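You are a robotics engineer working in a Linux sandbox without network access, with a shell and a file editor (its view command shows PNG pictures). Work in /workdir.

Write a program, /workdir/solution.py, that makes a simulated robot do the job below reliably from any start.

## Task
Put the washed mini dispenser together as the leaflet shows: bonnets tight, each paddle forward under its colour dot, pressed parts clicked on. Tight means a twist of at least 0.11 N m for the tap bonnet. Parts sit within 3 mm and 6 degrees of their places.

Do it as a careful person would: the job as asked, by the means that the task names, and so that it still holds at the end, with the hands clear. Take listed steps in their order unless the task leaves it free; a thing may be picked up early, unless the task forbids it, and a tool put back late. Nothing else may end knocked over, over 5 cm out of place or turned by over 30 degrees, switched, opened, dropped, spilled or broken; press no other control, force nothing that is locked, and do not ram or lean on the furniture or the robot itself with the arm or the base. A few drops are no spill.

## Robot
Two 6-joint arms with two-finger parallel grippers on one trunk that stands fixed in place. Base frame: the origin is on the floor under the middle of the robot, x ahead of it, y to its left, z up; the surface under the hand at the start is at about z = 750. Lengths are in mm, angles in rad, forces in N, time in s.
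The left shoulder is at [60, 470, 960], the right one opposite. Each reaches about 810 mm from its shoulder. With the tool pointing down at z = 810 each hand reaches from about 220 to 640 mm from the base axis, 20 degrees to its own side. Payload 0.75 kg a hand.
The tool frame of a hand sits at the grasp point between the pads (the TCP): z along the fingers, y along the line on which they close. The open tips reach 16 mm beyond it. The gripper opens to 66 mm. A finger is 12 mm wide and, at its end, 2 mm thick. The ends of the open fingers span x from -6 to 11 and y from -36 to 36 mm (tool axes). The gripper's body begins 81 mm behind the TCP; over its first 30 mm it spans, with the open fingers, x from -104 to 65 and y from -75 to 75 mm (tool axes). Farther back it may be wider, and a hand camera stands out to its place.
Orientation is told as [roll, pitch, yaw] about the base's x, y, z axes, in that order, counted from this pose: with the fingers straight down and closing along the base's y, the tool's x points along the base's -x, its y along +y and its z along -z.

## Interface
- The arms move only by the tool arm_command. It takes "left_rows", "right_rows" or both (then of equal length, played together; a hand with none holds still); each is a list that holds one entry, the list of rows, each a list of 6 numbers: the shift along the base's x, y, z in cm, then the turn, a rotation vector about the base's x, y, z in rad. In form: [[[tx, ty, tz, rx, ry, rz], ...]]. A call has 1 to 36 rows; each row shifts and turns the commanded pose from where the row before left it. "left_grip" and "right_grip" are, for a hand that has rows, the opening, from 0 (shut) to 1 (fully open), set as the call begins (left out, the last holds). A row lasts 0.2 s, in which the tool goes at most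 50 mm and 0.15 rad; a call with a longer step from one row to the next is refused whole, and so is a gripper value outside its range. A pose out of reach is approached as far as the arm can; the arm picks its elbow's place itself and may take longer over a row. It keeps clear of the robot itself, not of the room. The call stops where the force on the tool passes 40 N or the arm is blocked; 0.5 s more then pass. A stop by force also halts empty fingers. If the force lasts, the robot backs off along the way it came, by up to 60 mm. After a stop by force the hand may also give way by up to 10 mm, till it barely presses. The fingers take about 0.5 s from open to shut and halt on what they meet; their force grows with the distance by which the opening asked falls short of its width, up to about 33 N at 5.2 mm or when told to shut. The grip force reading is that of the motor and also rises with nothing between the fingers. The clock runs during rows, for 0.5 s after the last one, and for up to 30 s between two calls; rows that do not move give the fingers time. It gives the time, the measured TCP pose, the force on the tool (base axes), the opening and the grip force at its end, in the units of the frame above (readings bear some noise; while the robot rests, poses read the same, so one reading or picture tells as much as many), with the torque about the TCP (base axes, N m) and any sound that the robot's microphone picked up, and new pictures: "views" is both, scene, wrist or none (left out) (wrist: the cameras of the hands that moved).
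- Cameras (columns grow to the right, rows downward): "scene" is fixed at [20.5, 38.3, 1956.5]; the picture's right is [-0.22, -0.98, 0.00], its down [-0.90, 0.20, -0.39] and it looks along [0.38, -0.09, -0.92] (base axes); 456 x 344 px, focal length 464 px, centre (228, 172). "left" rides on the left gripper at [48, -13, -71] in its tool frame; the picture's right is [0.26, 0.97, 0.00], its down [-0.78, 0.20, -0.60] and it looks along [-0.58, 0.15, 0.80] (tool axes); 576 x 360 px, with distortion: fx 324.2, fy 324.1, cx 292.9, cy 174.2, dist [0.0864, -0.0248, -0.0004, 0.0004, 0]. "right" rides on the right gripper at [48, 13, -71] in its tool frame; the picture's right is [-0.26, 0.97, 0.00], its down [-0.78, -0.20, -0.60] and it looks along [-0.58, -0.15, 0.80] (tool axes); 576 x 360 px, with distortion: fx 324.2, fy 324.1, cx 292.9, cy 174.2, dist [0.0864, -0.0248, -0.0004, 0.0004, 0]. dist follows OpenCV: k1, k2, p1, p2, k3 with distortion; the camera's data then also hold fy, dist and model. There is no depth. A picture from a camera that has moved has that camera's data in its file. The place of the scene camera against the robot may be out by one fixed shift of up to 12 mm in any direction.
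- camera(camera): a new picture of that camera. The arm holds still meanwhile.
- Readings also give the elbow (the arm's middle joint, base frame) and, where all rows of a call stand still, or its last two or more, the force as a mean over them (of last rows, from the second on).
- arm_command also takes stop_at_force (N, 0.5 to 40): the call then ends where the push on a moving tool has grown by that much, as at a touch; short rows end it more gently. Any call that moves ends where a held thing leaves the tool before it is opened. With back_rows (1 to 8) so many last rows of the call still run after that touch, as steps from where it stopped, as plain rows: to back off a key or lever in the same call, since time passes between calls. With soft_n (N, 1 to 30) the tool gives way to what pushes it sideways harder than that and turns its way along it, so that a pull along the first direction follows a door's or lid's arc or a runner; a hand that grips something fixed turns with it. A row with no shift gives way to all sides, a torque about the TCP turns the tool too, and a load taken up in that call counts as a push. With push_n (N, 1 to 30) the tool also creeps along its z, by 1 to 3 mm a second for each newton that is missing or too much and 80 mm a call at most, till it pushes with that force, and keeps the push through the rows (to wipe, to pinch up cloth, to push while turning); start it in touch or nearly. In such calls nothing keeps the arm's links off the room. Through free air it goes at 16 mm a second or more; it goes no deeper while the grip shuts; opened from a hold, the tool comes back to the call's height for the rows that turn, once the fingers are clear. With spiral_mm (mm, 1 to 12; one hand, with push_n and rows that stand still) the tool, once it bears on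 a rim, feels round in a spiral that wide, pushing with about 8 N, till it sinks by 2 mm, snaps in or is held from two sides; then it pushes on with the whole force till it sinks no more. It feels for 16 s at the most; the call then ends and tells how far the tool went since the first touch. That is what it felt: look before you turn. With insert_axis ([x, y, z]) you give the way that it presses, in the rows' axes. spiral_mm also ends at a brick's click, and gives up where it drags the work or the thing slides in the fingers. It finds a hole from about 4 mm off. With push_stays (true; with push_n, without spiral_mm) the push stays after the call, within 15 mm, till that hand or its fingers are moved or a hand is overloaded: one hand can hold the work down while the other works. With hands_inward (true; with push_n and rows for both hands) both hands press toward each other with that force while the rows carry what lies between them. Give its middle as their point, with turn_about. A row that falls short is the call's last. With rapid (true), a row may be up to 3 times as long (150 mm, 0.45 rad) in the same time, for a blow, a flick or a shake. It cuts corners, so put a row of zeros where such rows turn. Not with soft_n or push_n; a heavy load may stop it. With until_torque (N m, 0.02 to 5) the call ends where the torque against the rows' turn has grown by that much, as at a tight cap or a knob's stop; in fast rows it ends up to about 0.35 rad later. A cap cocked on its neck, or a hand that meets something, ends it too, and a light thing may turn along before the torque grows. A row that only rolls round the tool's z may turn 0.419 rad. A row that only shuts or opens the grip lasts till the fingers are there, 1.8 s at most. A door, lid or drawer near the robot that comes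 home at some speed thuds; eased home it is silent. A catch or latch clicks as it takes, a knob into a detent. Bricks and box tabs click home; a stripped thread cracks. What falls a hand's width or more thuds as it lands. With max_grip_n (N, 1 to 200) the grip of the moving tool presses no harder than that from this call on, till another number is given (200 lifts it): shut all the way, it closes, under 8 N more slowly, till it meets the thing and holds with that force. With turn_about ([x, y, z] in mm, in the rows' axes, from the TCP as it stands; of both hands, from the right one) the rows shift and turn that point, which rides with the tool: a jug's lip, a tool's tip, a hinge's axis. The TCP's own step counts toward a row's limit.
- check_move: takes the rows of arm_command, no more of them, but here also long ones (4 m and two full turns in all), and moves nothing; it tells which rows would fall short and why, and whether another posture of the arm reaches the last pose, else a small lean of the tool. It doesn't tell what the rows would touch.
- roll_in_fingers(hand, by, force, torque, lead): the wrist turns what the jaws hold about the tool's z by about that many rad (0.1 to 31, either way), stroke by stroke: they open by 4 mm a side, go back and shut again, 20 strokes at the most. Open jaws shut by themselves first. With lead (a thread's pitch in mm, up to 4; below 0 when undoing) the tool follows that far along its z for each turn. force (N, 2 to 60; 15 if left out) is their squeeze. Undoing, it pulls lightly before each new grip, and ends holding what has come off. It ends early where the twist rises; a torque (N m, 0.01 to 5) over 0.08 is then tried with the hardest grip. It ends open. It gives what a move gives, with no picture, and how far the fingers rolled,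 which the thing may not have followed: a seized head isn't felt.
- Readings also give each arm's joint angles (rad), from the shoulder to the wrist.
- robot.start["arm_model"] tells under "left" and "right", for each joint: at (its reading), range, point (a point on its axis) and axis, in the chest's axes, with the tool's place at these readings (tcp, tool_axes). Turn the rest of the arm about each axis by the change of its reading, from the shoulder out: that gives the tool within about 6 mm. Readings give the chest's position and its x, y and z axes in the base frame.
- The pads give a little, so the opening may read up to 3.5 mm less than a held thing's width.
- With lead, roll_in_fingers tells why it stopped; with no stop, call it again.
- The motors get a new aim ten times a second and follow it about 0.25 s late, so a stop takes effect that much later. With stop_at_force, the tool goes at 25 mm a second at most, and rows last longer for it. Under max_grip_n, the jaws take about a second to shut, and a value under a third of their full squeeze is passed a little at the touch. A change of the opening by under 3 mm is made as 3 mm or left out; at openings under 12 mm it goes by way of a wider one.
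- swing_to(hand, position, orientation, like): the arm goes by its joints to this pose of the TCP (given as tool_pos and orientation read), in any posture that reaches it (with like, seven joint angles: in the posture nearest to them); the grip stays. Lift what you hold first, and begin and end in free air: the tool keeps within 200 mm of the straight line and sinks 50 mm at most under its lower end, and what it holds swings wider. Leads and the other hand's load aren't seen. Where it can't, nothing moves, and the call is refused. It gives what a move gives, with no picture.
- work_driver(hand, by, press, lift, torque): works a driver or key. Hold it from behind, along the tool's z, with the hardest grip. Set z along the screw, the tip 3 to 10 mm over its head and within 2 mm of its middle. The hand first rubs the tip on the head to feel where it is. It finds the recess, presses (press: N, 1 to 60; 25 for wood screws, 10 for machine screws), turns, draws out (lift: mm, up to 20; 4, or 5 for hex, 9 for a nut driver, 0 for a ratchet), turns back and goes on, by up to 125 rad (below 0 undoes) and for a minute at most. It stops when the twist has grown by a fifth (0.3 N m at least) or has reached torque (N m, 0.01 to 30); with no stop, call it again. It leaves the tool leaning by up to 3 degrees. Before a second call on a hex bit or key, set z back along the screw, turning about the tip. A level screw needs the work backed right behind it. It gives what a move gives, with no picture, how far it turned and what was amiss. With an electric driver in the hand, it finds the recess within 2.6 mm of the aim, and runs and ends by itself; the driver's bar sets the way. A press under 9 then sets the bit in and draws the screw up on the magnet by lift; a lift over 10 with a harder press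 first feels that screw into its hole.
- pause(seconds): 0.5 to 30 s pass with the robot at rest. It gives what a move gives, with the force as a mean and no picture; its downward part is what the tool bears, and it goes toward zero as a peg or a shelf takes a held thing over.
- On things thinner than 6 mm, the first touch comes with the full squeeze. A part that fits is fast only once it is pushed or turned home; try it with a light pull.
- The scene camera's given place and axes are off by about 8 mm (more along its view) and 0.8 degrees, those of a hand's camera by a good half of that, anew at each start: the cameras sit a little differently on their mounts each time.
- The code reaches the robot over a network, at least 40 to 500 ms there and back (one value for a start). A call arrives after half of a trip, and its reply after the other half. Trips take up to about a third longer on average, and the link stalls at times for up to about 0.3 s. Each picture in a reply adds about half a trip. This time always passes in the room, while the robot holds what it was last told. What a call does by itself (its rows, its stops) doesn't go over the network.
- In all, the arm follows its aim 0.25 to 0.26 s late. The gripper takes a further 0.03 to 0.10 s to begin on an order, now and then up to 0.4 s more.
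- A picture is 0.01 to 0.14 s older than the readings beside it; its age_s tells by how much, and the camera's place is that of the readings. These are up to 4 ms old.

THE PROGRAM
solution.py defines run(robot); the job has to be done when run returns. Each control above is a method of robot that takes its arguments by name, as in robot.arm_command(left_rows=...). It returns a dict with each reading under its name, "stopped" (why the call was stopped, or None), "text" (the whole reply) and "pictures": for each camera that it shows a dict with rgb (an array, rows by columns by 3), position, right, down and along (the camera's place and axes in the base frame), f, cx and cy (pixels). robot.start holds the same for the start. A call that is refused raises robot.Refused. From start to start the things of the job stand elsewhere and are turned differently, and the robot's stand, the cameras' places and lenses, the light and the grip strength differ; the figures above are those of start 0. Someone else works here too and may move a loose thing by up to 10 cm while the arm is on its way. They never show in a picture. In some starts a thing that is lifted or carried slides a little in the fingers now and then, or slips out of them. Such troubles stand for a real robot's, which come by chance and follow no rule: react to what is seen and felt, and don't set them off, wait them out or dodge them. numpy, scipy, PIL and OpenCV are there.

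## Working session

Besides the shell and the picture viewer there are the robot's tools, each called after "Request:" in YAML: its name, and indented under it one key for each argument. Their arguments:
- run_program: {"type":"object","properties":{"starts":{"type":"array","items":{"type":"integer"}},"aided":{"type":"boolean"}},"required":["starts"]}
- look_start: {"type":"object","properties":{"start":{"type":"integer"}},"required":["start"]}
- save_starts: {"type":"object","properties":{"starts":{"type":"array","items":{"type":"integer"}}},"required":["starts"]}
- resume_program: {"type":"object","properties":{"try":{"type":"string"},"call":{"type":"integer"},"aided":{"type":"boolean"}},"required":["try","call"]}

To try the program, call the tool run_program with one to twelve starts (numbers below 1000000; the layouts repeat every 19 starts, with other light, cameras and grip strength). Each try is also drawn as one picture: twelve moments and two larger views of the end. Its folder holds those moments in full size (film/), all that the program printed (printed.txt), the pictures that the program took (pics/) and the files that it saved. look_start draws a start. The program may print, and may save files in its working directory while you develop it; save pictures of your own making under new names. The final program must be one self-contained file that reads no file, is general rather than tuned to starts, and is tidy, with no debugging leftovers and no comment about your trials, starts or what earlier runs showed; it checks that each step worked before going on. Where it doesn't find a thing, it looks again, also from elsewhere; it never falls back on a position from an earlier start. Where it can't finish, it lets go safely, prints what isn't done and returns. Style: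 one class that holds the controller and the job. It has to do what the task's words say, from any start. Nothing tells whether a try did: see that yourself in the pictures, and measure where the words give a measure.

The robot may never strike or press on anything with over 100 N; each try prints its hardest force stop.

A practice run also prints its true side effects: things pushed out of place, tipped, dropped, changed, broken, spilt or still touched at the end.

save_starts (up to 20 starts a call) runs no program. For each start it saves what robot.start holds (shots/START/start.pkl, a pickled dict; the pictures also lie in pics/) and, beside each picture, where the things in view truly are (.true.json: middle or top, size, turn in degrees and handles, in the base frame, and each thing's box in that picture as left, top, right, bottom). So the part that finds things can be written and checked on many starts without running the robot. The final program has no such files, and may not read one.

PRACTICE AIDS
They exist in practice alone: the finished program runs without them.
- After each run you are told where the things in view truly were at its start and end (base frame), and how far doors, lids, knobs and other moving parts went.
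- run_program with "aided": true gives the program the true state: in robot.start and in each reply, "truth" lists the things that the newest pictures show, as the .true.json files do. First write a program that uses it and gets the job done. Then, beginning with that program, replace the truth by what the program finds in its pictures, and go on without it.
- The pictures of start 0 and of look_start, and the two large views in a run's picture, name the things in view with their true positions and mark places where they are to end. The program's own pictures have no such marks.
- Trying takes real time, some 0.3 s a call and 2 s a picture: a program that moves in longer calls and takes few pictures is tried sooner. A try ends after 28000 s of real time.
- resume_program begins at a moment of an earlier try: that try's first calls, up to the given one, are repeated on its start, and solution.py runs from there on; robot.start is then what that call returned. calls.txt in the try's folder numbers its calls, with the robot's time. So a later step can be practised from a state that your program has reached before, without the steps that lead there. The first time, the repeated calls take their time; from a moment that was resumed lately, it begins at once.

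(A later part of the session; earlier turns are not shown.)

```bash
cd /workdir && cat src/c_vis.py src/d_est.py
```

```text
# ---------------------------------------------------------------- pictures

CONTRAST = np.array([[0.33, 0.33, 0.33], [1.0, -1.0, 0.0], [-0.4, -0.4, 0.8]], np.float32)


def prepare(picture):
    """A picture with what the matching needs: smooth colours, their tint and grain, and how they change at two scales."""
    rgb = picture["rgb"].astype(np.float32)
    view = Record(rgb=rgb, smooth=cv2.GaussianBlur(rgb, (0, 0), 0.6), dist=np.array(picture["dist"], float),
                  focal=np.array([picture["f"], picture["fy"]]), centre=np.array([picture["cx"], picture["cy"]]),
                  free=np.zeros(rgb.shape[:2], np.uint8), changes={})
    view.free[3:-3, 3:-3] = 1
    logs = np.log(view.smooth + 10)
    view.tint = logs[..., [0, 2]] - logs[..., [1]]
    view.grain = cv2.GaussianBlur(np.abs(logs - cv2.GaussianBlur(logs, (0, 0), 2.0)).mean(2), (0, 0), 1.5)
    for blur in (1.2, 2.5):
        colours = cv2.GaussianBlur(np.log(rgb + 15), (0, 0), blur) @ CONTRAST.T
        dy, dx = np.gradient(colours * 2.5 * blur, axis=(0, 1))
        view.changes[blur] = np.dstack([(dx * dx - dy * dy).sum(2), 2 * (dx * dy).sum(2)])
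    return view


def project(view, points):
    """Pixels of points given in the camera's frame."""
    flat = points[..., :2] / np.maximum(points[..., 2:], 1.0)
    r2 = np.minimum((flat ** 2).sum(-1, keepdims=True), 2.0)
    return flat * (1 + view.dist[0] * r2 + view.dist[1] * r2 * r2) * view.focal + view.centre


def sight(view, pixel):
    """The direction, in the camera's frame, that a pixel sees."""
    flat = (np.asarray(pixel, float) - view.centre) / view.focal
    for _ in range(5):
        flat = flat + (pixel - project(view, np.r_[flat, 1.0])) / view.focal
    return unit(np.r_[flat, 1.0])


def lookup(image, pixels):
    column = np.clip(pixels[..., 0] + 0.5, 0, image.shape[1] - 1).astype(int)
    return image[np.clip(pixels[..., 1] + 0.5, 0, image.shape[0] - 1).astype(int), column]


def hidden(points, faces, slack=1.2):
    """Which points lie behind one of the triangles; all in the camera's frame."""
    if not len(points):
        return np.zeros(0, bool)
    faces = faces[(np.linalg.det(faces) < -1e-3) & (faces[:, :, 2].max(1) > 1)]
    flat, corners = points[:, :2] / points[:, 2:], faces[:, :, :2] / np.maximum(faces[:, :, 2:], 1e-3)
    faces = faces[((corners.max(1) > flat.min(0)) & (corners.min(1) < flat.max(0))).all(1)]
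    shares = inv(faces.swapaxes(1, 2)).astype(np.float32) @ points.T.astype(np.float32)
    return ((shares.min(1) > -1e-5) & (shares.sum(1) > 1 + slack / norm(points, axis=1))).any(0)


def outline(view, shape, pose, blockers=(), count=300, spacing=3.0, masked=True):
    """Points on the edges of a model that should show, and their directions; pose and result in the camera's frame."""
    start, end, before, after = shape.edges.swapaxes(0, 1)
    toward = inv(pose)[:3, 3] - start
    first, second = (toward * before).sum(1) > 0, (toward * after).sum(1) > 0
    convex = (np.cross(before, after) * (end - start)).sum(1) > 0
    shown = np.where(first == second, first & shape.sharp, convex)
    start, end = carried(pose, start[shown]), carried(pose, end[shown])
    ahead = (start[:, 2] > 20) & (end[:, 2] > 20)
    start, end = start[ahead], end[ahead]
    length = np.r_[0, np.cumsum(np.minimum(norm(project(view, end) - project(view, start), axis=1), 300))]
    spacing = max(spacing, length[-1] / count / 2)
    where = np.interp(np.arange(spacing / 2, length[-1], spacing), length, np.arange(len(length)))
    index = where.astype(int)
    points = start[index] + (where - index)[:, None] * (end - start)[index]
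    keep = lookup(view.free, project(view, points)) >= masked
    keep[keep] = ~hidden(points[keep], np.concatenate([carried(pose, shape.faces), *blockers]))
    return points[keep], unit(end - start)[index][keep]


def across(view, points, directions):
    """Pixels of edge points, and the directions across the edge there."""
    pixels = project(view, points)
    along = unit(project(view, points + 0.1 * directions) - pixels)
    return pixels, along[:, ::-1] * [-1, 1]


def edginess(view, pixels, normals, blur):
    """From 0 to 1, how clearly the picture has an edge of that direction at those pixels."""
    doubled = np.c_[normals[:, 0] ** 2 - normals[:, 1] ** 2, 2 * normals[:, 0] * normals[:, 1]].astype(np.float32)
    change = lookup(view.changes[blur], pixels)
    size = np.sqrt(np.hypot(change[..., 0], change[..., 1])) + 1e-6
    agreement = np.maximum((change * doubled).sum(-1) / size ** 2, 0)
    return np.where(lookup(view.free, pixels) > 0, agreement ** 2 * size / (size + 0.12), 0.12)


def edges_across(view, pixels, normals, reach):
    """For every half pixel along each normal: where exactly an edge lies there, and its contrast, which is 0 for none."""
    steps = np.arange(-reach - 1, reach + 1.01, 0.5)
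    sideways = normals[:, None, None, ::-1] * [-1, 1] * np.array([-1.0, 0.0, 1.0])[:, None]
    line = pixels[:, None] + steps[:, None] * normals[:, None]
    grid = (line[:, :, None] + sideways).reshape(len(pixels), -1, 2).astype(np.float32)
    colours = cv2.remap(view.smooth, grid, None, cv2.INTER_CUBIC).reshape(len(pixels), -1, 3, 3).mean(2)
    contrast = norm((colours[:, 2:] - colours[:, :-2]) @ CONTRAST.T, axis=2) / (colours.mean((1, 2)) + 15)[:, None]
    low, middle, high = contrast[:, :-2], contrast[:, 1:-1], contrast[:, 2:]
    peak = (middle >= low) & (middle >= high) & (lookup(view.free, line[:, 2:-2]) > 0)
    fine = 0.25 * (low - high) / np.minimum(low - 2 * middle + high, -1e-9)
    return steps[2:-2] + np.clip(fine, -0.5, 0.5), middle * peak


def pixel_slopes(view, points, pose):
    """How the pixels of a model's points move with a step of its pose."""
    by_point = np.stack([(project(view, points + 0.01 * axis) - project(view, points)) / 0.01 for axis in np.eye(3)], -1)
    return np.concatenate([by_point, np.cross((points - pose[:3, 3])[:, None], by_point)], -1)


def refine(view, shape, guess, doubt, blockers, step, reach, rivals=0):
    """Draws a model's outline onto the edges within reach of it; see match.

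    Rivals start some pixels off, in case it lies on the wrong one of two close edges.
    """
    pose, prior = nudged(guess, step), inv(doubt)
    points, directions = outline(view, shape, pose, blockers)
    if len(points) < 12:
        return None
    pixels, normals = across(view, points, directions)
    gaps, contrasts = edges_across(view, pixels, normals, reach + 6 * bool(rivals))
    rows = np.einsum("ni,nij->nj", normals, pixel_slopes(view, points, pose))
    scatter = np.linalg.cholesky(inv(prior / 3 + rows.T @ rows / len(rows) / 1.2 ** 2))
    tries = step + np.r_[np.zeros((1, 6)), np.random.default_rng(0).normal(size=(rivals, 6))] @ scatter.T
    targets, each = gaps + (rows @ step)[:, None], np.arange(len(rows))
    for _ in range(4 if rivals else 1):
        off = (targets - (tries @ rows.T)[..., None]) / (0.7 * reach)
        nearest = (np.log(contrasts + 1e-30) - off ** 2).argmax(2)
        target, contrast = targets[each, nearest], contrasts[each, nearest]
        trust = contrast ** 2 / (contrast ** 2 + 0.04 ** 2) * min(1.0, 60 / len(points)) / 0.6 ** 2
        for _ in range(4):
            weighted = rows.T * (trust / (1 + ((target - tries @ rows.T) / (0.3 * reach)) ** 2))[:, None]
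            covers = inv(prior + weighted @ rows)
            tries = (covers @ (weighted @ target[..., None]))[..., 0]
    share = np.mean((np.abs(target - tries @ rows.T) < 1.0) & (contrast > 0.02), axis=1)
    surprise = np.sqrt((tries @ prior * tries).sum(1))
    merit = share - 0.008 * surprise ** 2
    best = merit.argmax()
    return Record(step=tries[best], cover=covers[best], count=len(rows), share=share[best], surprise=surprise[best], merit=merit[best])


def match(view, shape, guess, doubt, blockers=()):
    """Fits a model to the picture, from a guess of its pose in the camera's frame and that guess's covariance.

    Gives the step from the guess, its covariance, and the share of the outline that the picture bears out.
    """
    step, random, root = np.zeros(6), np.random.default_rng(0), np.linalg.cholesky(doubt)
    points, directions = outline(view, shape, guess, blockers, count=150)
    if len(points) < 12:
        return None
    pixels, normals = across(view, points, directions)
    moves = pixel_slopes(view, points, guess) @ root
    spread, tries = np.sqrt(np.median((moves ** 2).sum((1, 2)))), np.zeros((1, 6))
    for width in (w for w in (1.3, 0.5, 0.25, 0.12, 0.06) if w * spread > 0.7):
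        tries = np.vstack([tries, tries[random.integers(len(tries), size=1500)] + width * random.normal(size=(1500, 6))])
        places = pixels + (tries @ moves.reshape(-1, 6).T).reshape(len(tries), -1, 2)
        merit = edginess(view, places, normals, 2.5 if width * spread > 3 else 1.2).mean(1)
        tries = tries[np.argsort(0.004 * (tries ** 2).sum(1) - merit)[:12]]
        step = root @ tries[0]
    fits = [Record(step=step)]
    for reach, rivals in ((4.0, 0), (3.0, 0), (2.0, 0), (1.5, 0), (2.0, 80), (2.0, 0), (1.5, 0)):
        if rivals and not 0.4 < fits[-1].share < 0.9:
            break
        fits.append(refine(view, shape, guess, doubt, blockers, fits[-1].step, reach, rivals))
        if fits[-1] is None:
            return None
    return fits[-1] if fits[-1].merit > fits[4].merit + 0.02 else fits[4]


# ---------------------------------------------------------------- the controller and the job

ARM_DOUBT = np.r_[np.array([1.2, 0.7, 0.5, 2.5, 1.8, 2.2]) * DEG, 7, 7, 3]
WOBBLE = np.r_[[0.5] * 3, [0.12 * DEG] * 3]  # what the arm's error model leaves over; it changes with the posture
MOUNT_DOUBT = np.r_[[4.0] * 3, [0.5 * DEG] * 3]
GRASP_DOUBT = np.r_[1.0, 0.5, 0.7, np.array([1.5, 1, 1.5]) * DEG]


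def doubts(xy, z, tilt, yaw):
    return np.array([xy, xy, z, tilt * DEG, tilt * DEG, yaw * DEG])


class Assembler:
    def __init__(self, robot):
        self.robot, self.reply, self.fast = robot, robot.start, False
        self.state, self.cover, self.things = np.zeros(0), np.zeros((0, 0)), []
        self.left, self.right = self.add_arm("left"), self.add_arm("right")
        self.dispenser = self.add_thing("dispenser", dispenser_model())
        self.surroundings = self.add_thing("surroundings", surroundings_model())
        names = [*KINDS, "plunger", "spring", "bonnet"]
        self.parts = [self.add_thing(name, KINDS[name].shape, KINDS[name]) for name in sorted(names, key=names.index)]
        self.spare = self.add_unknowns(doubts(0.1, 0.1, 0.05, 0.05))
        self.steps = self.seats()

    # ------------------------------------------------------------ the filter

    def add_unknowns(self, doubt):
        index = len(self.state) + np.arange(len(doubt))
        self.state, self.cover = np.pad(self.state, (0, len(doubt))), np.pad(self.cover, (0, len(doubt)))
        self.cover[index, index] = np.square(doubt)
        return index

    def add_arm(self, name):
        arm = Record(number=name, name=name, parent=None, anchor=None, index=self.add_unknowns(np.r_[ARM_DOUBT, 3, 3, 3, WOBBLE[3:]]),
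                     joints=self.read_joints(name), width=self.reply[name + "_gripper_width"])
        self.state[arm.index[8]] = -4.0  # the arms hang a little lower than they read
        arm.white = np.zeros(2)
        self.restart(arm, 1.0)
        picture = self.reply["pictures"][name]
        axes = Rotation.from_matrix(np.array([picture["right"], picture["down"], picture["along"]]).T).as_rotvec()
        arm.camera = Record(parent=arm, index=self.add_unknowns(MOUNT_DOUBT),
                            anchor=inv(forward(arm.joints)[0]) @ frame(picture["position"] - SHOULDER[name], axes))
        return arm

    def add_thing(self, name, shape, kind=None):
        thing = Record(number=len(self.things), name=name, shape=shape, kind=kind, parent=None, anchor=None, hint=None,
                       origin=None, grasp=None, index=self.add_unknowns(np.ones(6)))
        self.things.append(thing)
        return thing

    def other(self, arm):
        return self.left if arm is self.right else self.right

    def read_joints(self, name):
        """The six angles that move; those of the left arm are read as in a mirror."""
        return np.delete(self.reply[name + "_joint angles"], 2) * ([-1, 1, 1, -1, 1, -1] if name == "left" else 1)

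    def put(self, thing, pose, doubt, parent=None):
        """Starts a thing's estimate anew, at a pose in its parent's frame."""
        thing.anchor, thing.parent = pose, parent
        self.state[thing.index] = self.cover[thing.index] = self.cover[:, thing.index] = 0
        self.loosen(thing, doubt)

    def loosen(self, thing, doubt):
        """Adds to the doubt of a thing's pose: one figure for each axis, or rows of steps that it may have taken."""
        steps = np.diag(doubt) if np.ndim(doubt) == 1 else doubt
        self.cover[np.ix_(thing.index, thing.index)] += steps.T @ steps

    def note_joints(self, arm, joints):
        """Takes a new reading; the farther the arm went, the less is known of its wobble."""
        went, index = norm(joints - arm.joints), arm.index[9:]
        kept = np.exp(-went / 0.5 - min(went / 0.02, 0.15))
        self.state[index] *= kept
        self.cover[index] *= kept
        self.cover[:, index] *= kept
        self.cover[index, index] += (1 - kept ** 2) * WOBBLE ** 2
        arm.joints = joints

    def where(self, thing, state=None):
        """The true pose of an arm's tool, a camera or a thing."""
        own = (self.state if state is None else state)[thing.index]
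        if thing.anchor is None:
            return nudged(forward(thing.joints + own[:6])[0], own[9:] + np.r_[SHOULDER[thing.name] + own[6:9], 0, 0, 0])
        pose = nudged(thing.anchor, own)
        return pose if thing.parent is None else self.where(thing.parent, state) @ pose

    def seen_from(self, camera, thing):
        """A thing's pose in a camera's frame, and how that changes with the filter's state."""
        index, links = set(), [camera, thing]
        for link in links:
            index.update(link.index)
            links += [link.parent] if link.parent else []
        index = sorted(index)

        def relative(values):
            state = self.state.copy()
            state[index] = values
            return inv(self.where(camera, state)) @ self.where(thing, state)

        pose, jacobian = relative(self.state[index]), np.zeros((6, len(self.state)))
        jacobian[:, index] = slopes(lambda values: step_to(pose, relative(values)), self.state[index])
        return pose, jacobian

    def learn(self, view, thing, fitter):
        """Lets the fitter correct a thing's expected pose in a picture, and spreads that over the filter's state."""
        guess, jacobian = self.seen_from(view.arm.camera, thing)
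        doubt = jacobian @ self.cover @ jacobian.T + np.diag(doubts(0.03, 0.03, 0.02, 0.02) ** 2)
        fit = fitter(guess, doubt)
        if fit:
            gain = self.cover @ jacobian.T @ inv(doubt)
            change = gain @ fit.step
            self.state += change
            self.state += gain @ step_to(inv(self.where(view.arm.camera)) @ self.where(thing), nudged(guess, fit.step))
            self.cover += np.diag((0.03 * change) ** 2) - gain @ (doubt - fit.cover) @ gain.T
            self.cover = (self.cover + self.cover.T) / 2
        return fit

    def observe(self, view, thing, least=0.55):
        """The match of a thing where it is expected, or None; with it, its estimate and the arm's get better."""
        def fitter(guess, doubt):
            fit = self.last_fit = match(view, thing.shape, guess, doubt, self.blockers(view, thing))
            if fit and fit.share > least and fit.surprise < 6 and self.grain_fits(view, thing, nudged(guess, fit.step)):
                return fit
        return self.learn(view, thing, fitter)

    @staticmethod
    def grain_fits(view, thing, pose):
        """Tells the coils of a spring from smooth things with a like outline."""
        return not thing.kind or lookup(view.grain, project(view, carried(pose, thing.kind.probes))).mean() > 0.6 * thing.kind.grain

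    def track(self, view, thing, doubt, least=0.55):
        """Whether a thing shows that may have moved by up to about that much."""
        before, best = (self.state, self.cover), (0.0, self.state, self.cover)
        for rank, share in enumerate((0.06, 0.3, 1.0)):
            self.state, self.cover = (values.copy() for values in before)
            self.loosen(thing, share * doubt)
            fit = self.observe(view, thing, least)
            merit = fit.merit - 0.55 * rank / np.sqrt(fit.count) if fit else 0
            if merit > best[0]:
                best = merit, self.state, self.cover
            if best[0] > 0.88:
                break
        merit, self.state, self.cover = best
        return merit > 0

    def blockers(self, view, but):
        if but.parent is view.arm:
            return []
        into = inv(self.where(view.arm.camera))
        return [carried(into @ self.where(thing), thing.shape.faces) for thing in self.things
                if thing not in (but, self.surroundings) and thing.anchor is not None]

    # ------------------------------------------------------------ looking

    def take_view(self, arm, **changes):
        view = prepare({**self.reply["pictures"][arm.name], **changes})
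        view.arm = arm
        return view

    def snap(self, arm, grip=None):
        self.send(arm, np.zeros((1, 6)), grip, views="wrist")
        view = self.take_view(arm)
        self.mask_fingers(view)
        return view

    def mask_fingers(self, view):
        into = inv(self.where(view.arm.camera)) @ self.where(view.arm)
        for side in (1, -1):
            corners = carried(into, finger(view.arm.width, side, 0.8).faces).reshape(-1, 3)
            cv2.fillConvexPoly(view.free, cv2.convexHull(project(view, corners[corners[:, 2] > 3]).astype(np.int32)), 0)

    def calibrate_camera(self, arm):
        """The fingers tell how the camera sits on the hand.

        The brighter of two pictures has them before a light ground. The first fit is to their bare outline.
        """
        self.park(arm)
        rgb = np.maximum(self.robot.start["pictures"][arm.name]["rgb"], self.snap(arm).rgb.astype(np.uint8))
        fingers = Record(kind=None, parent=arm, anchor=np.eye(4), index=self.spare, shape=finger_edges(arm.width))
        for darkest in (0.6 * cv2.threshold(rgb[..., 1], 0, 255, cv2.THRESH_OTSU)[0], 0):
            self.loosen(arm.camera, MOUNT_DOUBT / 4)
            self.observe(self.take_view(arm, rgb=np.maximum(rgb, darkest)), fingers)
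```

```bash
cd /workdir && cat src/e_mov.py
```

```text
    # ------------------------------------------------------------ moving

    def joints_for(self, arm, poses):
        """The joint readings at which the tool truly has this pose, or these."""
        own = self.state[arm.index]
        return inverse(frame(-SHOULDER[arm.name] - own[6:9] - own[9:12]) @ poses) - own[:6]

    def send(self, arm, steps, grip=None, **options):
        """One call of the arm, with its readings taken in."""
        options[arm.name + "_rows"] = [(np.array(steps) * [0.1, 0.1, 0.1, 1, 1, 1]).tolist()]
        if grip is not None:
            options[arm.name + "_grip"] = grip / 66
        try:
            self.reply = self.robot.arm_command(**options)
        except self.robot.Refused:
            self.reply = {**self.reply, "stopped": "refused"}
        self.note_joints(arm, self.read_joints(arm.name))
        arm.width = self.reply[arm.name + "_gripper_width"]
        self.fast = self.fast or any(sound in self.reply.get("heard", "") for sound in ("snap", "click"))
        if self.reply["stopped"]:
            self.restart(arm, 2.5)
        return not self.reply["stopped"]

    @staticmethod
    def restart(arm, doubt):
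        """The command is now about where the arm is."""
        arm.aim, arm.trend, arm.aim_cover = command(arm.joints), np.zeros(6), np.diag((doubt * AIM_DOUBT) ** 2)

    @staticmethod
    def adapt(arm, trend):
        """Joints that have just slid freely, each its way, tell where the commanded pose truly is."""
        def aim(change):
            return inverse(frame(change[:3]) @ forward(arm.aim)[0] @ frame(turn=change[3:]))

        rows, slid = slopes(aim, np.zeros(6)), (trend != 0) & (arm.joints[2] > JOINT_LOW[2])
        cover = arm.aim_cover + np.diag((0.06 * AIM_DOUBT) ** 2)
        gain = cover @ rows[slid].T @ inv(rows[slid] @ cover @ rows[slid].T + np.diag(SLIP[slid] ** 2))
        arm.aim = aim(gain @ np.clip(command(arm.joints, trend) - arm.aim, -0.06, 0.06)[slid])
        arm.aim_cover = cover - gain @ rows[slid] @ cover

    def drive(self, arm, aims, pace=32.0, rest=2, wait=0, **options):
        """Commands the joints through these rows of angles, easing into the last. False if it was stopped."""
        steps = [np.zeros(6)] * wait
        for first, last in zip([arm.aim, *aims], aims):
            poses = forward(np.linspace(first, last, 9))[0]
            shift, turn = 8 * np.max([norm(step_to(a, b).reshape(2, 3), axis=1) for a, b in zip(poses, poses[1:])], axis=0)
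            span = shift + 60 * turn
            count = int(max(span / pace, max(turn, norm(last - first)) / 0.135)) + 1
            shares = np.linspace(0, 1, count + 1)
            if last is aims[-1] and span > 6:
                shares = np.r_[shares[:-1], 1 - np.array([0.4, 0.12, 0]) / count]
            poses = forward(first + shares[:, None] * (last - first))[0]
            steps += [step_to(a, b) for a, b in zip(poses, poses[1:])]
        steps, arm.aim = steps + [np.zeros(6)] * rest, aims[-1]
        return all(self.send(arm, steps[at:at + 36], **options) for at in range(0, len(steps), 36))

    def follow(self, arm, path, force=None, **options):
        """Goes through rows of joint angles, each joint commanded ahead by its friction. False if it was stopped.

        A force tells that the fingertips are in touch, and how they are to push on the way.
        """
        aims, before, went = [], arm.joints, np.zeros(6)
        for joints in path:
            trend = np.where(np.abs(joints - before) > 0.4 * SLIP, np.sign(joints - before), 0)
            push = 0 if force is None else self.leverage(arm, joints, PINCH).T @ force / STIFFNESS
            if (trend != arm.trend)[1:3].any():
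                aims.append(command(before, 0.7 * trend) + push)
            aims.append(command(joints, trend) + push)
            went = np.where(trend == arm.trend, went, 0) + np.abs(joints - before)
            before, arm.trend = joints, trend
        arrived = self.drive(arm, aims, **options)
        if arrived and force is None:
            self.adapt(arm, arm.trend * (went > 3 * SLIP))
        return arrived

    def relax(self, arm):
        """Takes the push off the tool, and leaves it where it is."""
        arm.trend = np.zeros(6)
        return self.drive(arm, [command(arm.joints)], pace=8.0, rest=1)

    def leverage(self, arm, joints, point):
        """How a point of the tool shifts with each joint."""
        return slopes(lambda q: carried(forward(q)[0], point), joints + self.state[arm.index[:6]])

    def above(self, arm, tool, point, height):
        """The joint angles from which steering a point of the tool down that far gives this pose."""
        return self.lifted(arm, self.joints_for(arm, tool), point, height)

    def lifted(self, arm, joints, point, height):
        """These joint angles, with a point of the tool taken straight up by the shoulder and the wrist."""
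        joints, count = joints.copy(), int(height / 12) + 1
        for _ in range(count):
            joints[FINE] += np.linalg.solve(self.leverage(arm, joints, point)[:, FINE], height / count * UP)
        return joints

    def steer(self, arm, point, place, force=None, **options):
        """Aims a point of the tool at a place near by and no higher; in touch, to push with that force there.

        It turns few joints, as each of them sticks and slips by about a millimetre.
        """
        lever, error = self.leverage(arm, arm.joints, point), place - carried(self.where(arm), point)
        for used in ([1, 3, 4], FINE):
            change = np.zeros(6)
            change[used] = np.linalg.solve(lever[:, used], error)
            if change[1] < 1e-3:
                change[1], change[used[1:]] = 0, np.linalg.solve(lever[:2, used[1:]], error[:2])
            if abs(change[3]) < 0.009:
                break
        change = np.clip(change, -0.12, 0.12) * (np.abs(change) > [1e-3, 0, 0, 2.6e-3, 2.6e-3, 0])
        before, trend = arm.joints, np.sign(change)
        trend[1] = 1 if change[1] or force is not None else 0.4
        change[3:5] = trend[3:5] * np.maximum(np.abs(change[3:5]) - 1.7e-3, 2.6e-3)
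        aim = command(before + change, trend) + (0 if force is None else lever.T @ force / STIFFNESS)
        ready = arm.aim.copy()
        ready[1] = min(aim[1], command(before, 0.6)[1])
        aims, arm.trend = [ready, aim] if ready[1] > arm.aim[1] + 0.004 else [aim], trend
        arrived = self.drive(arm, aims, **{"pace": 3.0, **options})
        if arrived and force is None:
            self.adapt(arm, np.sign(arm.joints - before) * (np.abs(arm.joints - before) > 2.5e-3))
        return arrived

    def settle(self, arm, point, place, within=0.65, tries=5):
        """Steers through free air till the point is over the place; gives how far to the side it still is."""
        for attempt in range(tries + 1):
            error = place - carried(self.where(arm), point)
            if (norm(error[:2]) < within and error[2] > -1.5) or attempt == tries or norm(error) > 50:
                return norm(error[:2])
            self.steer(arm, point, place)

    def grip(self, arm, width, **options):
        return self.send(arm, np.zeros((1, 6)), grip=width, **options)

    # ------------------------------------------------------------ planning

    def obstacles(self, arm, but=None, more=np.zeros((0, 3))):
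        """All that the arm has to keep off, as a tree of points."""
        points = [carried(self.where(thing), thing.shape.points) for thing in self.things
                  if thing.anchor is not None and thing.parent is not arm and thing is not but]
        return cKDTree(np.vstack([*points, more]), balanced_tree=False)

    def clearances(self, arm, joints, tree, width, load=None, rise=0.0):
        """For each row of joint angles, the room to spare round the arm and its load; negative where out of reach."""
        own = self.state[arm.index]
        base = SHOULDER[arm.name] + own[6:9] + rise * UP
        tools, elbows = forward(joints + own[:6])
        body = hand_points(width)
        points = np.vstack([body, carried(arm.camera.anchor, CAMERA_POINTS)])
        gaps = np.interp(points[:, 2], [-80, -10], [4.0, 1.5])
        if load is not None:
            points, gaps = np.vstack([points, load]), np.r_[gaps, np.zeros(len(load))]
        points = carried(tools, points) + base
        wrists = tools[:, :3, 3] - HAND * tools[:, :3, 2]
        forearms = np.linspace(elbows, wrists, 8).swapaxes(0, 1) + base
        trunk = points[..., 0] + np.maximum(points[..., 2] - 800, 0) - np.where(np.arange(len(gaps)) < len(body), 218, 170)
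        room = np.min([tree.query(points, distance_upper_bound=25)[0], points[..., 2] - TABLE, trunk], axis=0) - gaps
        room = np.minimum(room.min(1), tree.query(forearms, distance_upper_bound=70)[0].min(1) - 50)
        return np.where(((joints > JOINT_LOW) & (joints < JOINT_HIGH)).all(1), np.minimum(room, 20), -99)

    def load_of(self, arm):
        held = [thing for thing in self.things if thing.parent is arm]
        if held:
            points = held[0].shape.points
            return carried(inv(self.where(arm)) @ self.where(held[0]), points[::len(points) // 500 + 1])

    def route(self, arm, goal):
        """A short and clear way by the joints to these joint angles, and the least room at its corners; or None."""
        tree = self.obstacles(arm, more=carried(self.where(self.other(arm)), PALM_POINTS))
        load, ends = self.load_of(arm), np.array([arm.joints, goal])

        def lengths(a, b):
            return norm((a[:, None] - b) * [550, 550, 350, 120, 200, 60], axis=2)

        def room(joints):
            return self.clearances(arm, np.clip(joints, JOINT_LOW + 1e-3, JOINT_HIGH - 1e-3), tree, arm.width, load)

        def lack(joints):
            """By how much the room falls short of a margin, which is less near the ends; infinite where it won't do."""
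            there, need = room(joints), np.minimum((spare - 1 + 0.1 * lengths(joints, ends)).min(1), 15)
            return np.where(there >= np.minimum(need - 3, 0.3 * need), np.maximum(need - there, 0), np.inf)

        spare, corners = room(ends), []
        for joints in ends:
            tool = forward(joints)[0]
            radial = spun(heading(tool[:3, 3]))[:3, :3]
            shifts = product((30, -15, -55, -130), (0, 90, -90), (15, 50, 115, 210, 320))
            corners += [np.maximum(inverse(frame(radial @ shift) @ tool), [-9, -9, BENT, -9, -9, -9]) for shift in shifts]
            corners += [self.lifted(arm, joints, PINCH, height) for height in (20, 45, 90, 140)]
        corners = np.clip(corners, JOINT_LOW + 0.03, JOINT_HIGH - 0.03)
        nodes = np.vstack([ends, corners[(lack(corners) < 7) & (np.abs(corners[:, 3]) < 1.3)]])
        length = lengths(nodes, nodes)
        cost, tested = 1.15 * length + 60, np.zeros(length.shape, bool)
        for _ in range(500):
            way, toward = [0], dijkstra(cost, indices=1, return_predecessors=True)[1]
            if toward[0] < 0:
                break
            while way[-1] != 1:
                way.append(toward[way[-1]])
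            legs = [leg for leg in zip(way, way[1:]) if not tested[leg]]
            if not legs:
                self.log('route', _, len(way), round(sum(cost[leg] - length[leg] for leg in zip(way, way[1:]))), spare)
                return list(nodes[way[1:]]), min([20, *room(nodes[way])[1:-1]])
            a, b = min(legs, key=lambda leg: length[leg])
            steps = np.linspace(nodes[a], nodes[b], int(length[a, b] / 18) + 3)
            short = lack(steps)
            cost[a, b] = cost[b, a] = length[a, b] + 30 + 25 * short.max()
            tested[a, b] = tested[b, a] = True
            if short.max() > 5:  # other legs that pass near the same place are likely no better
                apart = lengths(nodes, steps[short == short.max()])
                detour = (apart[:, None] + apart).min(2) - length
                cost += ~tested * (detour * (detour + 2 * length) < 70 ** 2) * 60
        self.log('route NONE', _, spare)
        return None

    def go(self, arm, goal, **options):
        way = self.route(arm, goal)
        return way is not None and self.follow(arm, way[0], pace=np.clip(2.2 * way[1], 12, 32), **options)

    def park(self, arm):
        joints = self.joints_for(arm, frame((300, 450 * np.sign(SHOULDER[arm.name][1]), 1080)) @ tool_axes(0, 0.2))
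        return norm(joints - arm.joints) < 0.2 or self.go(arm, joints)

    def travel(self, arm, goal, **options):
        """Takes an arm to these joint angles, with the other one out of its way."""
        return self.park(self.other(arm)) and self.go(arm, goal, **options)

    def glide(self, arm, goal, **options):
        """Takes the tool to a pose along a straight line."""
        here = self.where(arm)
        step = step_to(here, goal)
        shares = np.linspace(0, 1, int(max(norm(step[:3]) / 20, norm(step[3:]) / 0.1)) + 2)
        path = self.joints_for(arm, np.array([nudged(here, share * step) for share in shares]))
        return self.follow(arm, np.clip(path[1:] - path[0] + arm.joints, JOINT_LOW, JOINT_HIGH + 0.03), **options)

    def viewpoint(self, arm, target, distance, slope, azimuth, low=0.15):
        """The tool pose from which the camera sees the target between the open fingers, low by that share."""
        mount = inv(self.where(arm)) @ self.where(arm.camera)
        ray = mount[:3, :3] @ unit(np.array([0.05 if arm is self.left else -0.05, -low, 1.0]))
        tool = tool_axes(azimuth, 0) @ spun(np.arctan2(ray[1], -ray[0]))
        tool = frame(turn=np.cross(UP, spun(azimuth)[:3, 0]) * (slope - np.arcsin(ray[2]))) @ tool
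        tool[:3, 3] = target - tool[:3, :3] @ (mount[:3, 3] + distance * ray)
        return tool

    def look(self, arm, target, distance, slope, swing=0.0, low=0.15):
        """A picture of a place from about that far, that steep, and swung that far from the shoulder's side; or None."""
        azimuth, tree = heading(target - SHOULDER[arm.name]) + swing, self.obstacles(arm)
        changes = sorted(product((0, 25, 50, 90, 140), (0, -8, 8, -16, -26), (0, 15, -15, 35, -35)),
                         key=lambda c: c[0] / 3 + abs(c[1]) + abs(c[2]) / 2)
        poses = [self.viewpoint(arm, target, distance + more, slope + steeper * DEG, azimuth + aside * DEG, low)
                 for more, steeper, aside in changes]
        for joints in self.joints_for(arm, np.array(poses)):
            room = self.clearances(arm, joints[None], tree, arm.width, self.load_of(arm))[0]
            if joints[2] > BENT and room > 12 and self.travel(arm, joints):
                return self.snap(arm)
        return None
```

```bash
cd /workdir && cat src/f_fnd.py
```

```text
    # ------------------------------------------------------------ finding things

    def on_level(self, view, pixel, height):
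        """Where a pixel's line of sight meets a level."""
        camera = self.where(view.arm.camera)
        ray = camera[:3, :3] @ sight(view, pixel)
        return camera[:3, 3] + ray * (height - camera[2, 3]) / min(ray[2], -0.02)

    def spot_dispenser(self, view):
        """Looks for the red dot with the blue dot beside it, and for the rest of the dispenser round them."""
        dots, blobs = np.array(list(DOTS.values())), []
        for strength in (view.tint[..., 0], view.tint[..., 1] - view.tint[..., 0]):
            _, _, stats, centres = cv2.connectedComponentsWithStats(np.uint8(strength > 0.4) & view.free)
            blobs.append(centres[(stats[:, 4] > 25) & (stats[:, 4] < 1200)])
        for pixels in product(*blobs):
            red, blue = (self.on_level(view, pixel, TABLE + dots[0, 2]) for pixel in pixels)
            yaw = heading(red - blue) - np.pi / 2
            if abs(norm(red - blue) / norm(dots[0] - dots[1]) - 1) > 0.3 or abs(yaw) > 0.8:
                continue

            def through_dots(guess, doubt):
                points = carried(guess, dots)
                rows = pixel_slopes(view, points, guess).reshape(4, 6)
                cover = inv(inv(doubt) + rows.T @ rows)
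                return Record(step=cover @ rows.T @ (pixels - project(view, points)).ravel(), cover=cover)

            before = self.state.copy(), self.cover.copy(), self.dispenser.anchor
            self.put(self.dispenser, frame((red + blue) / 2, yaw * UP) @ frame(-dots.mean(0)), doubts(60, 0.01, 0.01, 15))
            self.learn(view, self.dispenser, through_dots)
            if self.observe(view, self.dispenser, least=0.75):
                return True
            self.state, self.cover, self.dispenser.anchor = before
        return False

    def find_dispenser(self, arm):
        for y, slope, azimuth in ((-75, 35, 0), (-75, 47, 0), (-75, 41, -17), (-75, 41, 17), (-200, 41, 0), (-75, 41, 35)):
            pose = self.viewpoint(arm, np.array([200, y, 1150]), 0, slope * DEG, azimuth * DEG, low=0.3)
            if self.travel(arm, self.joints_for(arm, pose)) and self.spot_dispenser(self.snap(arm)):
                return True
        return False

    def calibrate(self, arm, swings):
        """Pictures of the dispenser from several postures tell the arm's errors."""
        seen = 0
        for spot, distance, slope, swing in swings:
            view = self.look(arm, carried(self.where(self.dispenser), spot), distance, slope * DEG, swing * DEG)
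            if view is not None and self.observe(view, self.dispenser):
                bright = view.tint[view.smooth[..., 1] > np.median(view.smooth[..., 1])]
                seen += 1
                arm.white += (np.median(bright, axis=0) - arm.white) / seen
        return seen

    def likeness(self, view, part, pixels):
        """From 0 to 1, how well the picture has the part's colour at those pixels."""
        off = norm(lookup(view.tint, pixels) - view.arm.white - part.kind.tint, axis=-1)
        grainy = np.minimum(lookup(view.grain, pixels) / part.kind.grain, 1) * lookup(view.free, pixels)
        return grainy * np.exp(-0.5 * (off / (0.09 + 0.25 * norm(part.kind.tint))) ** 2)

    def sightings(self, view, part):
        """Free places on the table where the picture has the part's colour and outline, the likeliest first."""
        shape, camera, floor = part.shape, self.where(view.arm.camera), TRAY_FLOOR + part.kind.floor
        into, size = inv(camera), (shape.high - shape.low)[:2].min()
        spacing = np.clip(size / 9, 2.0, 5.0)
        places = np.mgrid[-400:400:spacing, -400:400:spacing, 0:1].reshape(3, -1).T + [*camera[:2, 3], floor]
        seen = carried(into, places)
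        places = places[(seen[:, 2] > 40) & (norm(seen, axis=1) < 270 + 4 * size)
                        & (lookup(view.free, project(view, seen)) > 0)]
        taken = np.vstack([carried(self.where(thing), thing.shape.points) for thing in self.things
                           if thing is not part and thing.anchor is not None and thing.parent is None])
        places = places[np.isinf(cKDTree(taken).query(places + 8 * UP, distance_upper_bound=9)[0])]
        places = places[~hidden(carried(into, places), carried(into @ self.where(self.surroundings), self.surroundings.shape.faces))]
        found = []
        for yaw in np.arange(0, 360 / part.kind.turns, 9) if part.kind.turns else [0]:
            rest = spun(yaw * DEG)
            probes = carried(into, places[:, None] + carried(rest, part.kind.probes))
            colour = self.likeness(view, part, project(view, probes)).mean(1)
            spots, colour = places[colour > 0.4], colour[colour > 0.4]
            cells = np.unique(np.round(spots / 90), axis=0, return_inverse=True)[1].ravel()
            for group, fitting in ((spots[cells == cell], colour[cells == cell]) for cell in set(cells)):
                middle = group.mean(0)
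                points, directions = outline(view, shape, into @ frame(middle) @ rest, count=25, masked=False)
                pixels = project(view, points + ((group - middle) @ into[:3, :3].T)[:, None])
                merit = edginess(view, pixels, across(view, points, directions)[1], 2.5 if size > 22 else 1.2).mean(1)
                merit *= np.sqrt(fitting)
                found += [(merit[best], frame(group[best]) @ rest) for best in np.argsort(-merit)[:40]]
        chosen = []
        for merit, pose in sorted(found, key=lambda item: -item[0]):
            if merit > 0.15 and all(norm(pose[:3, 3] - other[:3, 3]) > 10 for other in chosen) and len(chosen) < 4:
                chosen.append(pose)
        return chosen

    def search(self, view, part):
        """Whether the part is anywhere in the picture; if so, its estimate starts anew there.

        The grille looks much the same one slat farther on, and a spring has to be told from print by the plain ground round it.
        """
        doubt, poses = doubts(4, 1.5, 2, 7 if part.kind.turns else 0.1), self.sightings(view, part)
        best, into = (0.7 if part.name == "spring" else 0.78, None), inv(self.where(view.arm.camera))
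        if part.name == "grille":
            poses = [pose @ frame((0, SLAT * count, 0)) for pose in poses[:2] for count in range(-2, 3)]
        for pose in poses:
            axes = np.kron(np.eye(2), into[:3, :3])
            fit = match(view, part.shape, into @ pose, axes @ np.diag(doubt ** 2) @ axes.T, self.blockers(view, part))
            whole = len(outline(view, part.shape, into @ pose, masked=False)[0])
            self.last_fit = fit
            if fit and fit.count > 0.7 * whole:
                seen = nudged(into @ pose, fit.step)
                inside, around = (project(view, carried(seen, points)) for points in (part.kind.probes, ring(17, 0)))
                if part.name != "spring" or lookup(view.grain, inside).mean() > 3.8 * np.median(lookup(view.grain, around)):
                    merit = fit.share - max(0.65 - self.likeness(view, part, inside).mean(), 0)
                    best = max(best, (merit, inv(into) @ seen), key=lambda found: found[0])
        if best[1] is None:
            return False
        self.put(part, frame((*best[1][:2, 3], TRAY_FLOOR + part.kind.floor)) @ spun(heading(best[1][:2, 0])), doubt)
        if not self.observe(view, part):
            self.forget(part)
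        return part.anchor is not None

    def survey(self, arm, spots, parts):
        """Looks at one spot after another till all these parts are found."""
        for spot in spots:
            if all(part.anchor is not None for part in parts):
                break
            view = self.look(arm, spot, 250, 62 * DEG)
            if view is not None:
                for part in self.review(view, self.loose()):
                    self.forget(part)
                for part in parts:
                    if part.anchor is None:
                        self.search(view, part)
        return all(part.anchor is not None for part in parts)

    def shown(self, view, thing):
        """The share of a thing's outline that should show in a picture."""
        pose = inv(self.where(view.arm.camera)) @ self.where(thing)
        whole = outline(view, thing.shape, pose, masked=False)[0]
        return len(outline(view, thing.shape, pose, self.blockers(view, thing))[0]) / max(len(whole), 25)

    def review(self, view, things):
        """Corrects the estimates of those things that show well; gives the ones that aren't where they were."""
        return [thing for thing in things
                if thing.anchor is not None and self.shown(view, thing) > 0.6 and not self.observe(view, thing)]

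    def loose(self):
        return [part for part in self.parts if part.parent is None]

    def forget(self, part):
        """The part isn't where it was thought to be; that place is the first to look at."""
        part.hint = np.r_[self.where(part)[:2, 3], TRAY_FLOOR]
        part.anchor, part.parent, part.shape = None, None, part.kind.shape

    def locate(self, part):
        """Looks for a part where it last was, then all over the trays and the table before the dispenser."""
        first = self.left if part in self.parts[:4] else self.right
        spots = [(arm, carried(self.where(self.surroundings), spot)) for arm in (first, self.other(first)) for spot in SPOTS[arm.name]]
        if part.hint is not None:
            near = self.left if part.hint[1] > 130 else self.right
            spots = [(near, part.hint + [x, y, 0]) for x, y in ((0, 0), (-50, -60), (-50, 60), (60, 0))] + spots
        return any(self.survey(arm, [spot], [part]) for arm, spot in spots)

    def fitted(self):
        return [part for part in self.parts if part.parent not in (None, self.left, self.right)]

    def check_dispenser(self, view, base=None, but=None):
        """Corrects the estimates of the dispenser, which may have been nudged, and of the parts on it.

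        A base is a part that counts even where little of it shows.
        """
        self.track(view, self.dispenser, doubts(5, 0, 0, 1.5), least=0.7)
        for part in self.fitted():
            if part is not but and (part is base or self.shown(view, part) > 0.6):
                self.observe(view, part)

    def look_over(self):
        """Looks from farther off where the dispenser is now, anew if need be, and at the parts that can move on it."""
        arm, seen = self.right, False
        for spot, distance, slope, swing in OVERVIEWS:
            view = self.look(arm, carried(self.where(self.dispenser), spot), distance, slope * DEG, swing * DEG)
            if view is not None and self.track(view, self.dispenser, doubts(15, 0, 0, 5), least=0.7):
                seen = True
                for part in self.fitted():
                    if part.name in PLAY and self.shown(view, part) > 0.5:
                        self.track(view, part, PLAY[part.name], least=0.75)
        if not seen and self.find_dispenser(arm):
            self.calibrate(arm, VIEWS["right"])
```

```bash
cd /workdir && cat src/g_hnd.py
```

```text
    # ------------------------------------------------------------ handling parts

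    def merits(self, arm, tools, width, tree):
        """How well the arm can take each of these tool poses, from above; minus infinity where it can't."""
        joints = self.joints_for(arm, tools)
        merit = np.full(len(tools), -np.inf)
        able = ((joints > WORK_LOW) & (joints < WORK_HIGH)).all(1)
        if able.any():
            q = joints[able]
            room = np.minimum(self.clearances(arm, q, tree, width), self.clearances(arm, q, tree, width, rise=28) + 1)
            strain = np.maximum([1.1, 0.8, 0.75] - q[:, [2, 2, 4]], 0) @ [8, 20, 12] + np.abs(q[:, [3, 5]]) @ [1, 0.7]
            merit[able] = np.where(room > -1, np.minimum(room, 4) - strain, -np.inf)
        return merit

    def resting(self, part):
        """A loose part's pose, set level."""
        pose = self.where(part)
        return frame(carried(pose, part.kind.hold)) @ spun(heading(pose[:2, 0])) @ frame(-part.kind.hold)

    def plan(self, arm, part, start, goal):
        """The best way to take a part from one pose to another: the tool's pose at the start, and its merit."""
        kind, tree = part.kind, self.obstacles(arm, but=part)
        azimuths = [-90 * DEG, 90 * DEG] if part.name == "pan" else [-15 * DEG, 0, 15 * DEG] if kind.turns == 1 else [0]
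        spins = np.array([spun(angle) for angle in np.linspace(0, 2 * np.pi, kind.turns or 24, endpoint=False)])
        starts, ends = start @ spins, goal @ spins
        own = part.shape.points[(norm(part.shape.points - kind.hold, axis=1) > 17) & (part.shape.points[:, 2] > kind.hold[2] - 3)]
        around = cKDTree(np.vstack([tree.data, carried(start, own)]), balanced_tree=False)
        best = Record(merit=-np.inf, arm=arm, log=None)
        for azimuth, lean in product(azimuths, LEANS):
            grasp = frame(kind.hold) @ tool_axes(azimuth, lean) @ frame(-PINCH)
            there = self.merits(arm, ends @ grasp, kind.width + 7, tree)
            if there.max() > -np.inf:
                here = self.merits(arm, starts @ grasp, opening(part), around)
                merit = here.max() + there.max() - lean * (3 + 20 * lean * (kind.turns == 1)) - (arm is self.left)
                if merit > best.merit:
                    best = Record(merit=merit, arm=arm, tool=starts[here.argmax()] @ grasp, spin=spins[here.argmax()])
                    best.log = f'lean {lean / DEG:.0f} here {here.max():.1f} there {there.max():.1f} q {self.joints_for(arm, ends[there.argmax()] @ grasp)}'
        self.log('plan', arm.name, part.name, best.log)
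        return best

    def best_plan(self, part, start, goal):
        return max((self.plan(arm, part, start, goal) for arm in (self.right, self.left)), key=lambda plan: plan.merit)

    def holds(self, arm, part):
        return -4.5 < arm.width - part.kind.width < 2.5 and self.reply[arm.name + "_grip_force"] > 3

    def inspect(self, view, part):
        """Whether the held part shows in the fingers, where it may have slid down or swung about the pads."""
        lever = self.foot(view.arm, part) - PINCH
        slides = np.c_[np.vstack([5 * self.where(view.arm)[2, :3], np.diag([1.5, 0.3, 1.5])]), np.zeros((4, 3))]
        swings = [np.r_[np.cross(axis, lever), axis] for axis in np.diag([3, 10, 3]) * DEG]
        return self.holds(view.arm, part) and self.track(view, part, np.vstack([slides, swings]), 0.45 if part.name == "collar" else 0.55)

    def backed(self, arm, tool, ways):
        """Joint angles with the tool drawn back and up, in the first of these ways that leaves the open hand room."""
        joints = self.joints_for(arm, np.array([raised(tool @ frame(-back * UP), up) for back, up in ways]))
        joints = np.vstack([joints[joints[:, 2] > BENT], self.above(arm, tool, PINCH, 30)])
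        return joints[np.minimum(self.clearances(arm, joints, self.obstacles(arm), 66), 3).argmax()]

    def take(self, part, plan):
        """Picks a part up. False if it wasn't there, or doesn't show in the fingers."""
        arm, offset = plan.arm, inv(self.resting(part)) @ plan.tool
        self.log('take', arm.name, part.name, round(plan.merit, 1), plan.log)
        if not self.travel(arm, self.backed(arm, plan.tool, ((32, 14), (10, 30), (0, 22))), grip=66):
            return False
        view = self.snap(arm)
        if not self.track(view, part, doubts(8, 0, 0, 8 * bool(part.kind.turns)), least=0.65):
            self.forget(part)
            return False
        self.review(view, [other for other in self.loose() if other is not part])
        tool = self.resting(part) @ offset
        self.follow(arm, [self.above(arm, tool, PINCH, 16)], grip=opening(part), pace=12.0)
        self.steer(arm, PINCH, carried(tool, PINCH) + 2 * UP)
        self.settle(arm, PINCH, carried(tool, PINCH), within=1.0, tries=2)
        self.log('at grasp', step_to(self.where(arm), tool) * DG)
        if norm(step_to(self.where(arm), tool)[:3]) < 3.8:
            self.grip(arm, 0, max_grip_n=SQUEEZE.get(part.name, 200))
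        self.log('width', arm.width, self.reply[arm.name + '_grip_force'])
        if not self.holds(arm, part):
            self.withdraw(arm, opening(part))
            self.confirm(arm, part)
            return False
        if part.parent is None:
            part.origin = self.resting(part)
        held = inv(self.where(arm)) @ self.where(part) @ plan.spin
        if not part.kind.turns:
            held = held @ spun(heading(held[1, :2]) - np.pi / 2)
        held[1, 3] -= carried(held, part.kind.hold)[1]
        part.shape, part.grasp = part.kind.pinched, held
        self.put(part, held, GRASP_DOUBT, arm)
        self.follow(arm, [self.lifted(arm, arm.joints, PINCH, 35)], pace=10.0)
        return self.inspect(self.snap(arm), part)

    def withdraw(self, arm, width):
        """Opens the fingers that far, and draws them up and back."""
        self.grip(arm, width)
        self.follow(arm, [self.backed(arm, self.where(arm), ((15, 22), (0, 32), (32, 6)))], pace=10.0)

    def release(self, arm, part, level, base=None):
        """Lets go of a part that is to rest at that level, on the table or on that thing, and has a look at it."""
        self.relax(arm)
        pose = self.resting(part)
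        pose[2, 3], part.shape = level, part.kind.shape
        self.put(part, pose if base is None else inv(self.where(base)) @ pose, doubts(1.2, 0.8, 1, 1.5 if part.kind.turns else 0.1), base)
        self.withdraw(arm, part.kind.width + 14)
        return self.confirm(arm, part)

    def confirm(self, arm, part):
        """Whether a part is about where it was left. Where it doesn't show well, more looks are taken from farther off."""
        for least, slope, turn in ((0.72, None, 4), (0.65, 55, 12), (0.55, 35, 25)):
            least, turn = (0.75, turn) if part.kind.turns == 1 else (least, 4 * bool(part.kind.turns))
            view = self.look(arm, carried(self.where(part), part.kind.hold), 200, slope * DEG) if slope else self.snap(arm, grip=66)
            if view is not None:
                if part.parent is not None:
                    self.check_dispenser(view, but=part)
                if self.track(view, part, doubts(5, 5, 4, turn), least):
                    return True
        self.forget(part)
        return False

    def foot(self, arm, part):
        """The held part's origin, in the tool's frame."""
        return (inv(self.where(arm)) @ self.where(part))[:3, 3]

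    def tool_for(self, arm, part, pose):
        """The tool's pose that gives the held part this pose."""
        return pose @ inv(self.where(part)) @ self.where(arm)

    def best_spin(self, arm, part, pose):
        """Of the turns in which the held part looks the same, the one in which the arm can best set it there; or None."""
        spins = np.array([spun(angle) for angle in np.linspace(0, 2 * np.pi, part.kind.turns or 36, endpoint=False)])
        merit = self.merits(arm, self.tool_for(arm, part, pose @ spins), part.kind.width + 4, self.obstacles(arm))
        self.log('spin merit', merit.max())
        return spins[merit.argmax()] if merit.max() > -np.inf else None

    def set_down(self, arm, part, pose):
        """Sets the held part on the table."""
        spin = self.best_spin(arm, part, pose)
        if spin is None or not self.travel(arm, self.above(arm, self.tool_for(arm, part, pose @ spin), self.foot(arm, part), 20)):
            return False
        for height, force in ((4, 0), (-3, 2)):
            self.steer(arm, self.foot(arm, part), pose[:3, 3] + height * UP, -force * UP)
            self.state_of('set', arm, part, pose @ spin)
        return self.release(arm, part, pose[2, 3])

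    def best_tool(self, arm, spot, point, width, but=None, before=(0, 0, 0)):
        """The best tool pose that has this point of the tool at a spot, and just before that far from it; or None."""
        toward = heading(spot - SHOULDER[arm.name])
        tools = np.array([frame(spot) @ tool_axes(toward + swing, lean) @ frame(-point)
                          for lean, swing in product(LEANS, np.arange(-60, 61, 15) * DEG)])
        tree = self.obstacles(arm, but)
        merit = np.minimum(*(self.merits(arm, poses, width, tree) for poses in (tools, frame(before) @ tools))) + 2 * np.abs(tools[:, 2, 2])
        self.log('tool merit', merit.max(), self.joints_for(arm, tools[merit.argmax()]), np.arccos(-tools[merit.argmax()][2, 2]) / DEG)
        return tools[merit.argmax()] if merit.max() > -np.inf else None

    def spare_spot(self, part, yaw=0.0, across=(-60, 110)):
        """A free place on the table before the dispenser and between the trays, where both arms reach; or None."""
        table, points = self.where(self.surroundings), carried(spun(yaw), part.shape.points[::5])
        taken = [carried(self.where(thing), thing.shape.points) for thing in self.things
                 if thing is not part and thing.anchor is not None]
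        tree = cKDTree(np.vstack([*taken, carried(table, TRAYS)]), balanced_tree=False)

        def room(spot):
            return min(tree.query(carried(table, points + spot), distance_upper_bound=30)[0].min(), 30)

        def drawback(spot):
            place = carried(table, spot)
            left, right = (norm((place - shoulder)[:2]) for shoulder in SHOULDER.values())
            cramped = 3 * max(-195 - spot[0], 0) + 3 * max(300 - place[0], 0)
            return max(left - 30, right) + cramped - np.interp(room(spot), [0, 7, 30], [0, 714, 760])

        spot = min(product(range(-220, -149, 5), range(across[0], across[1] + 1, 10), [0]), key=drawback)
        self.log('spot', part.name, spot, round(room(spot)))
        return table @ frame(spot, yaw * UP) if room(spot) > (6 if part.kind.turns else 0) else None

    def relay_spots(self, part):
        """Places from which a hand may take a part anew: before the dispenser and, for a paddle, on the emptied tray."""
        if not part.kind.turns:
            return [self.spare_spot(part)]
        spots = [self.spare_spot(part, yaw * DEG, (y, y + 40)) for yaw, y in product((-55, -25, -10, 15), (-30, 20, 70))]
        on_tray = self.where(self.surroundings) @ frame((-70, -205, TRAY_FLOOR - TABLE), -40 * DEG * UP)
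        room = self.obstacles(self.right, but=part).query(carried(on_tray, part.shape.points))[0].min()
        return spots + [on_tray] * bool(part.kind.turns == 1 and room > 15)

    def free_hand(self, arm, spot=None):
        """Sets down what the hand still holds, at that spot or else where it came from; or notes that it is gone.

        A part that has swung too far in the fingers for that is set back as it was taken, and rights itself on the tray.
        """
        for part in (part for part in self.parts if part.parent is arm):
            for attempt, pose in enumerate((spot, part.origin, self.spare_spot(part), part.origin)):
                if pose is not None and part.parent is arm and self.holds(arm, part):
                    if attempt == 3:
                        self.put(part, part.grasp, GRASP_DOUBT, arm)
                    self.set_down(arm, part, pose)
            if part.parent is arm and not self.holds(arm, part):
                self.forget(part)

    def relay(self, part, goal, direct):
        """Sets a part down where a hand can take it to its goal with clearly more than that merit. False if it can't."""
        onward = [(self.best_plan(part, spot, goal).merit, spot) for spot in self.relay_spots(part) if spot is not None]
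        best = Record(merit=direct + 3, plan=None)
        for merit, spot in sorted(onward, key=lambda pair: -pair[0]):
            if merit > best.merit:
                plan = self.best_plan(part, self.resting(part), spot)
                if min(merit, plan.merit + 4) > best.merit:
                    best = Record(merit=min(merit, plan.merit + 4), plan=plan, spot=spot)
        if best.plan:
            self.log('relay', best.plan.arm.name, direct, best.merit, best.spot[:3, 3] - self.where(self.surroundings)[:3, 3], heading(best.spot[:2, 0]) / DEG)
            self.free_hand(best.plan.arm, best.spot if self.take(part, best.plan) else None)
        return bool(best.plan)

    def shift(self, arm, way):
        """Slides the dispenser that far over the table, by its blue tap."""
        def spot():
            return carried(self.where(self.dispenser), TAPS["blue"] - 11 * UP)

        tool = self.best_tool(arm, spot(), PINCH, 42)
        if tool is None or not self.travel(arm, self.above(arm, tool, PINCH, 30), grip=42):
            return
        self.check_dispenser(self.snap(arm))
        self.settle(arm, PINCH, spot(), within=1.5, tries=3)
        self.grip(arm, 0, max_grip_n=200)
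        start = self.where(arm)
        for _ in range(3):
            left = (start[:3, 3] + way - self.where(arm)[:3, 3]) @ unit(way)
            if left > 3:
                self.glide(arm, frame(way) @ start, force=10 * unit(way), pace=4.0)
                self.state_of(f'shift {step_to(start, self.where(arm)) * DG} {self.true("mini disp")}', arm)
        self.relax(arm)
        went = step_to(start, self.where(arm))[:3] * [1, 1, 0]
        self.put(self.dispenser, frame(went) @ self.where(self.dispenser), doubts(5, 0.01, 0.01, 3))
        self.withdraw(arm, 46)
        self.calibrate(arm, VIEWS["right"][:3])
```

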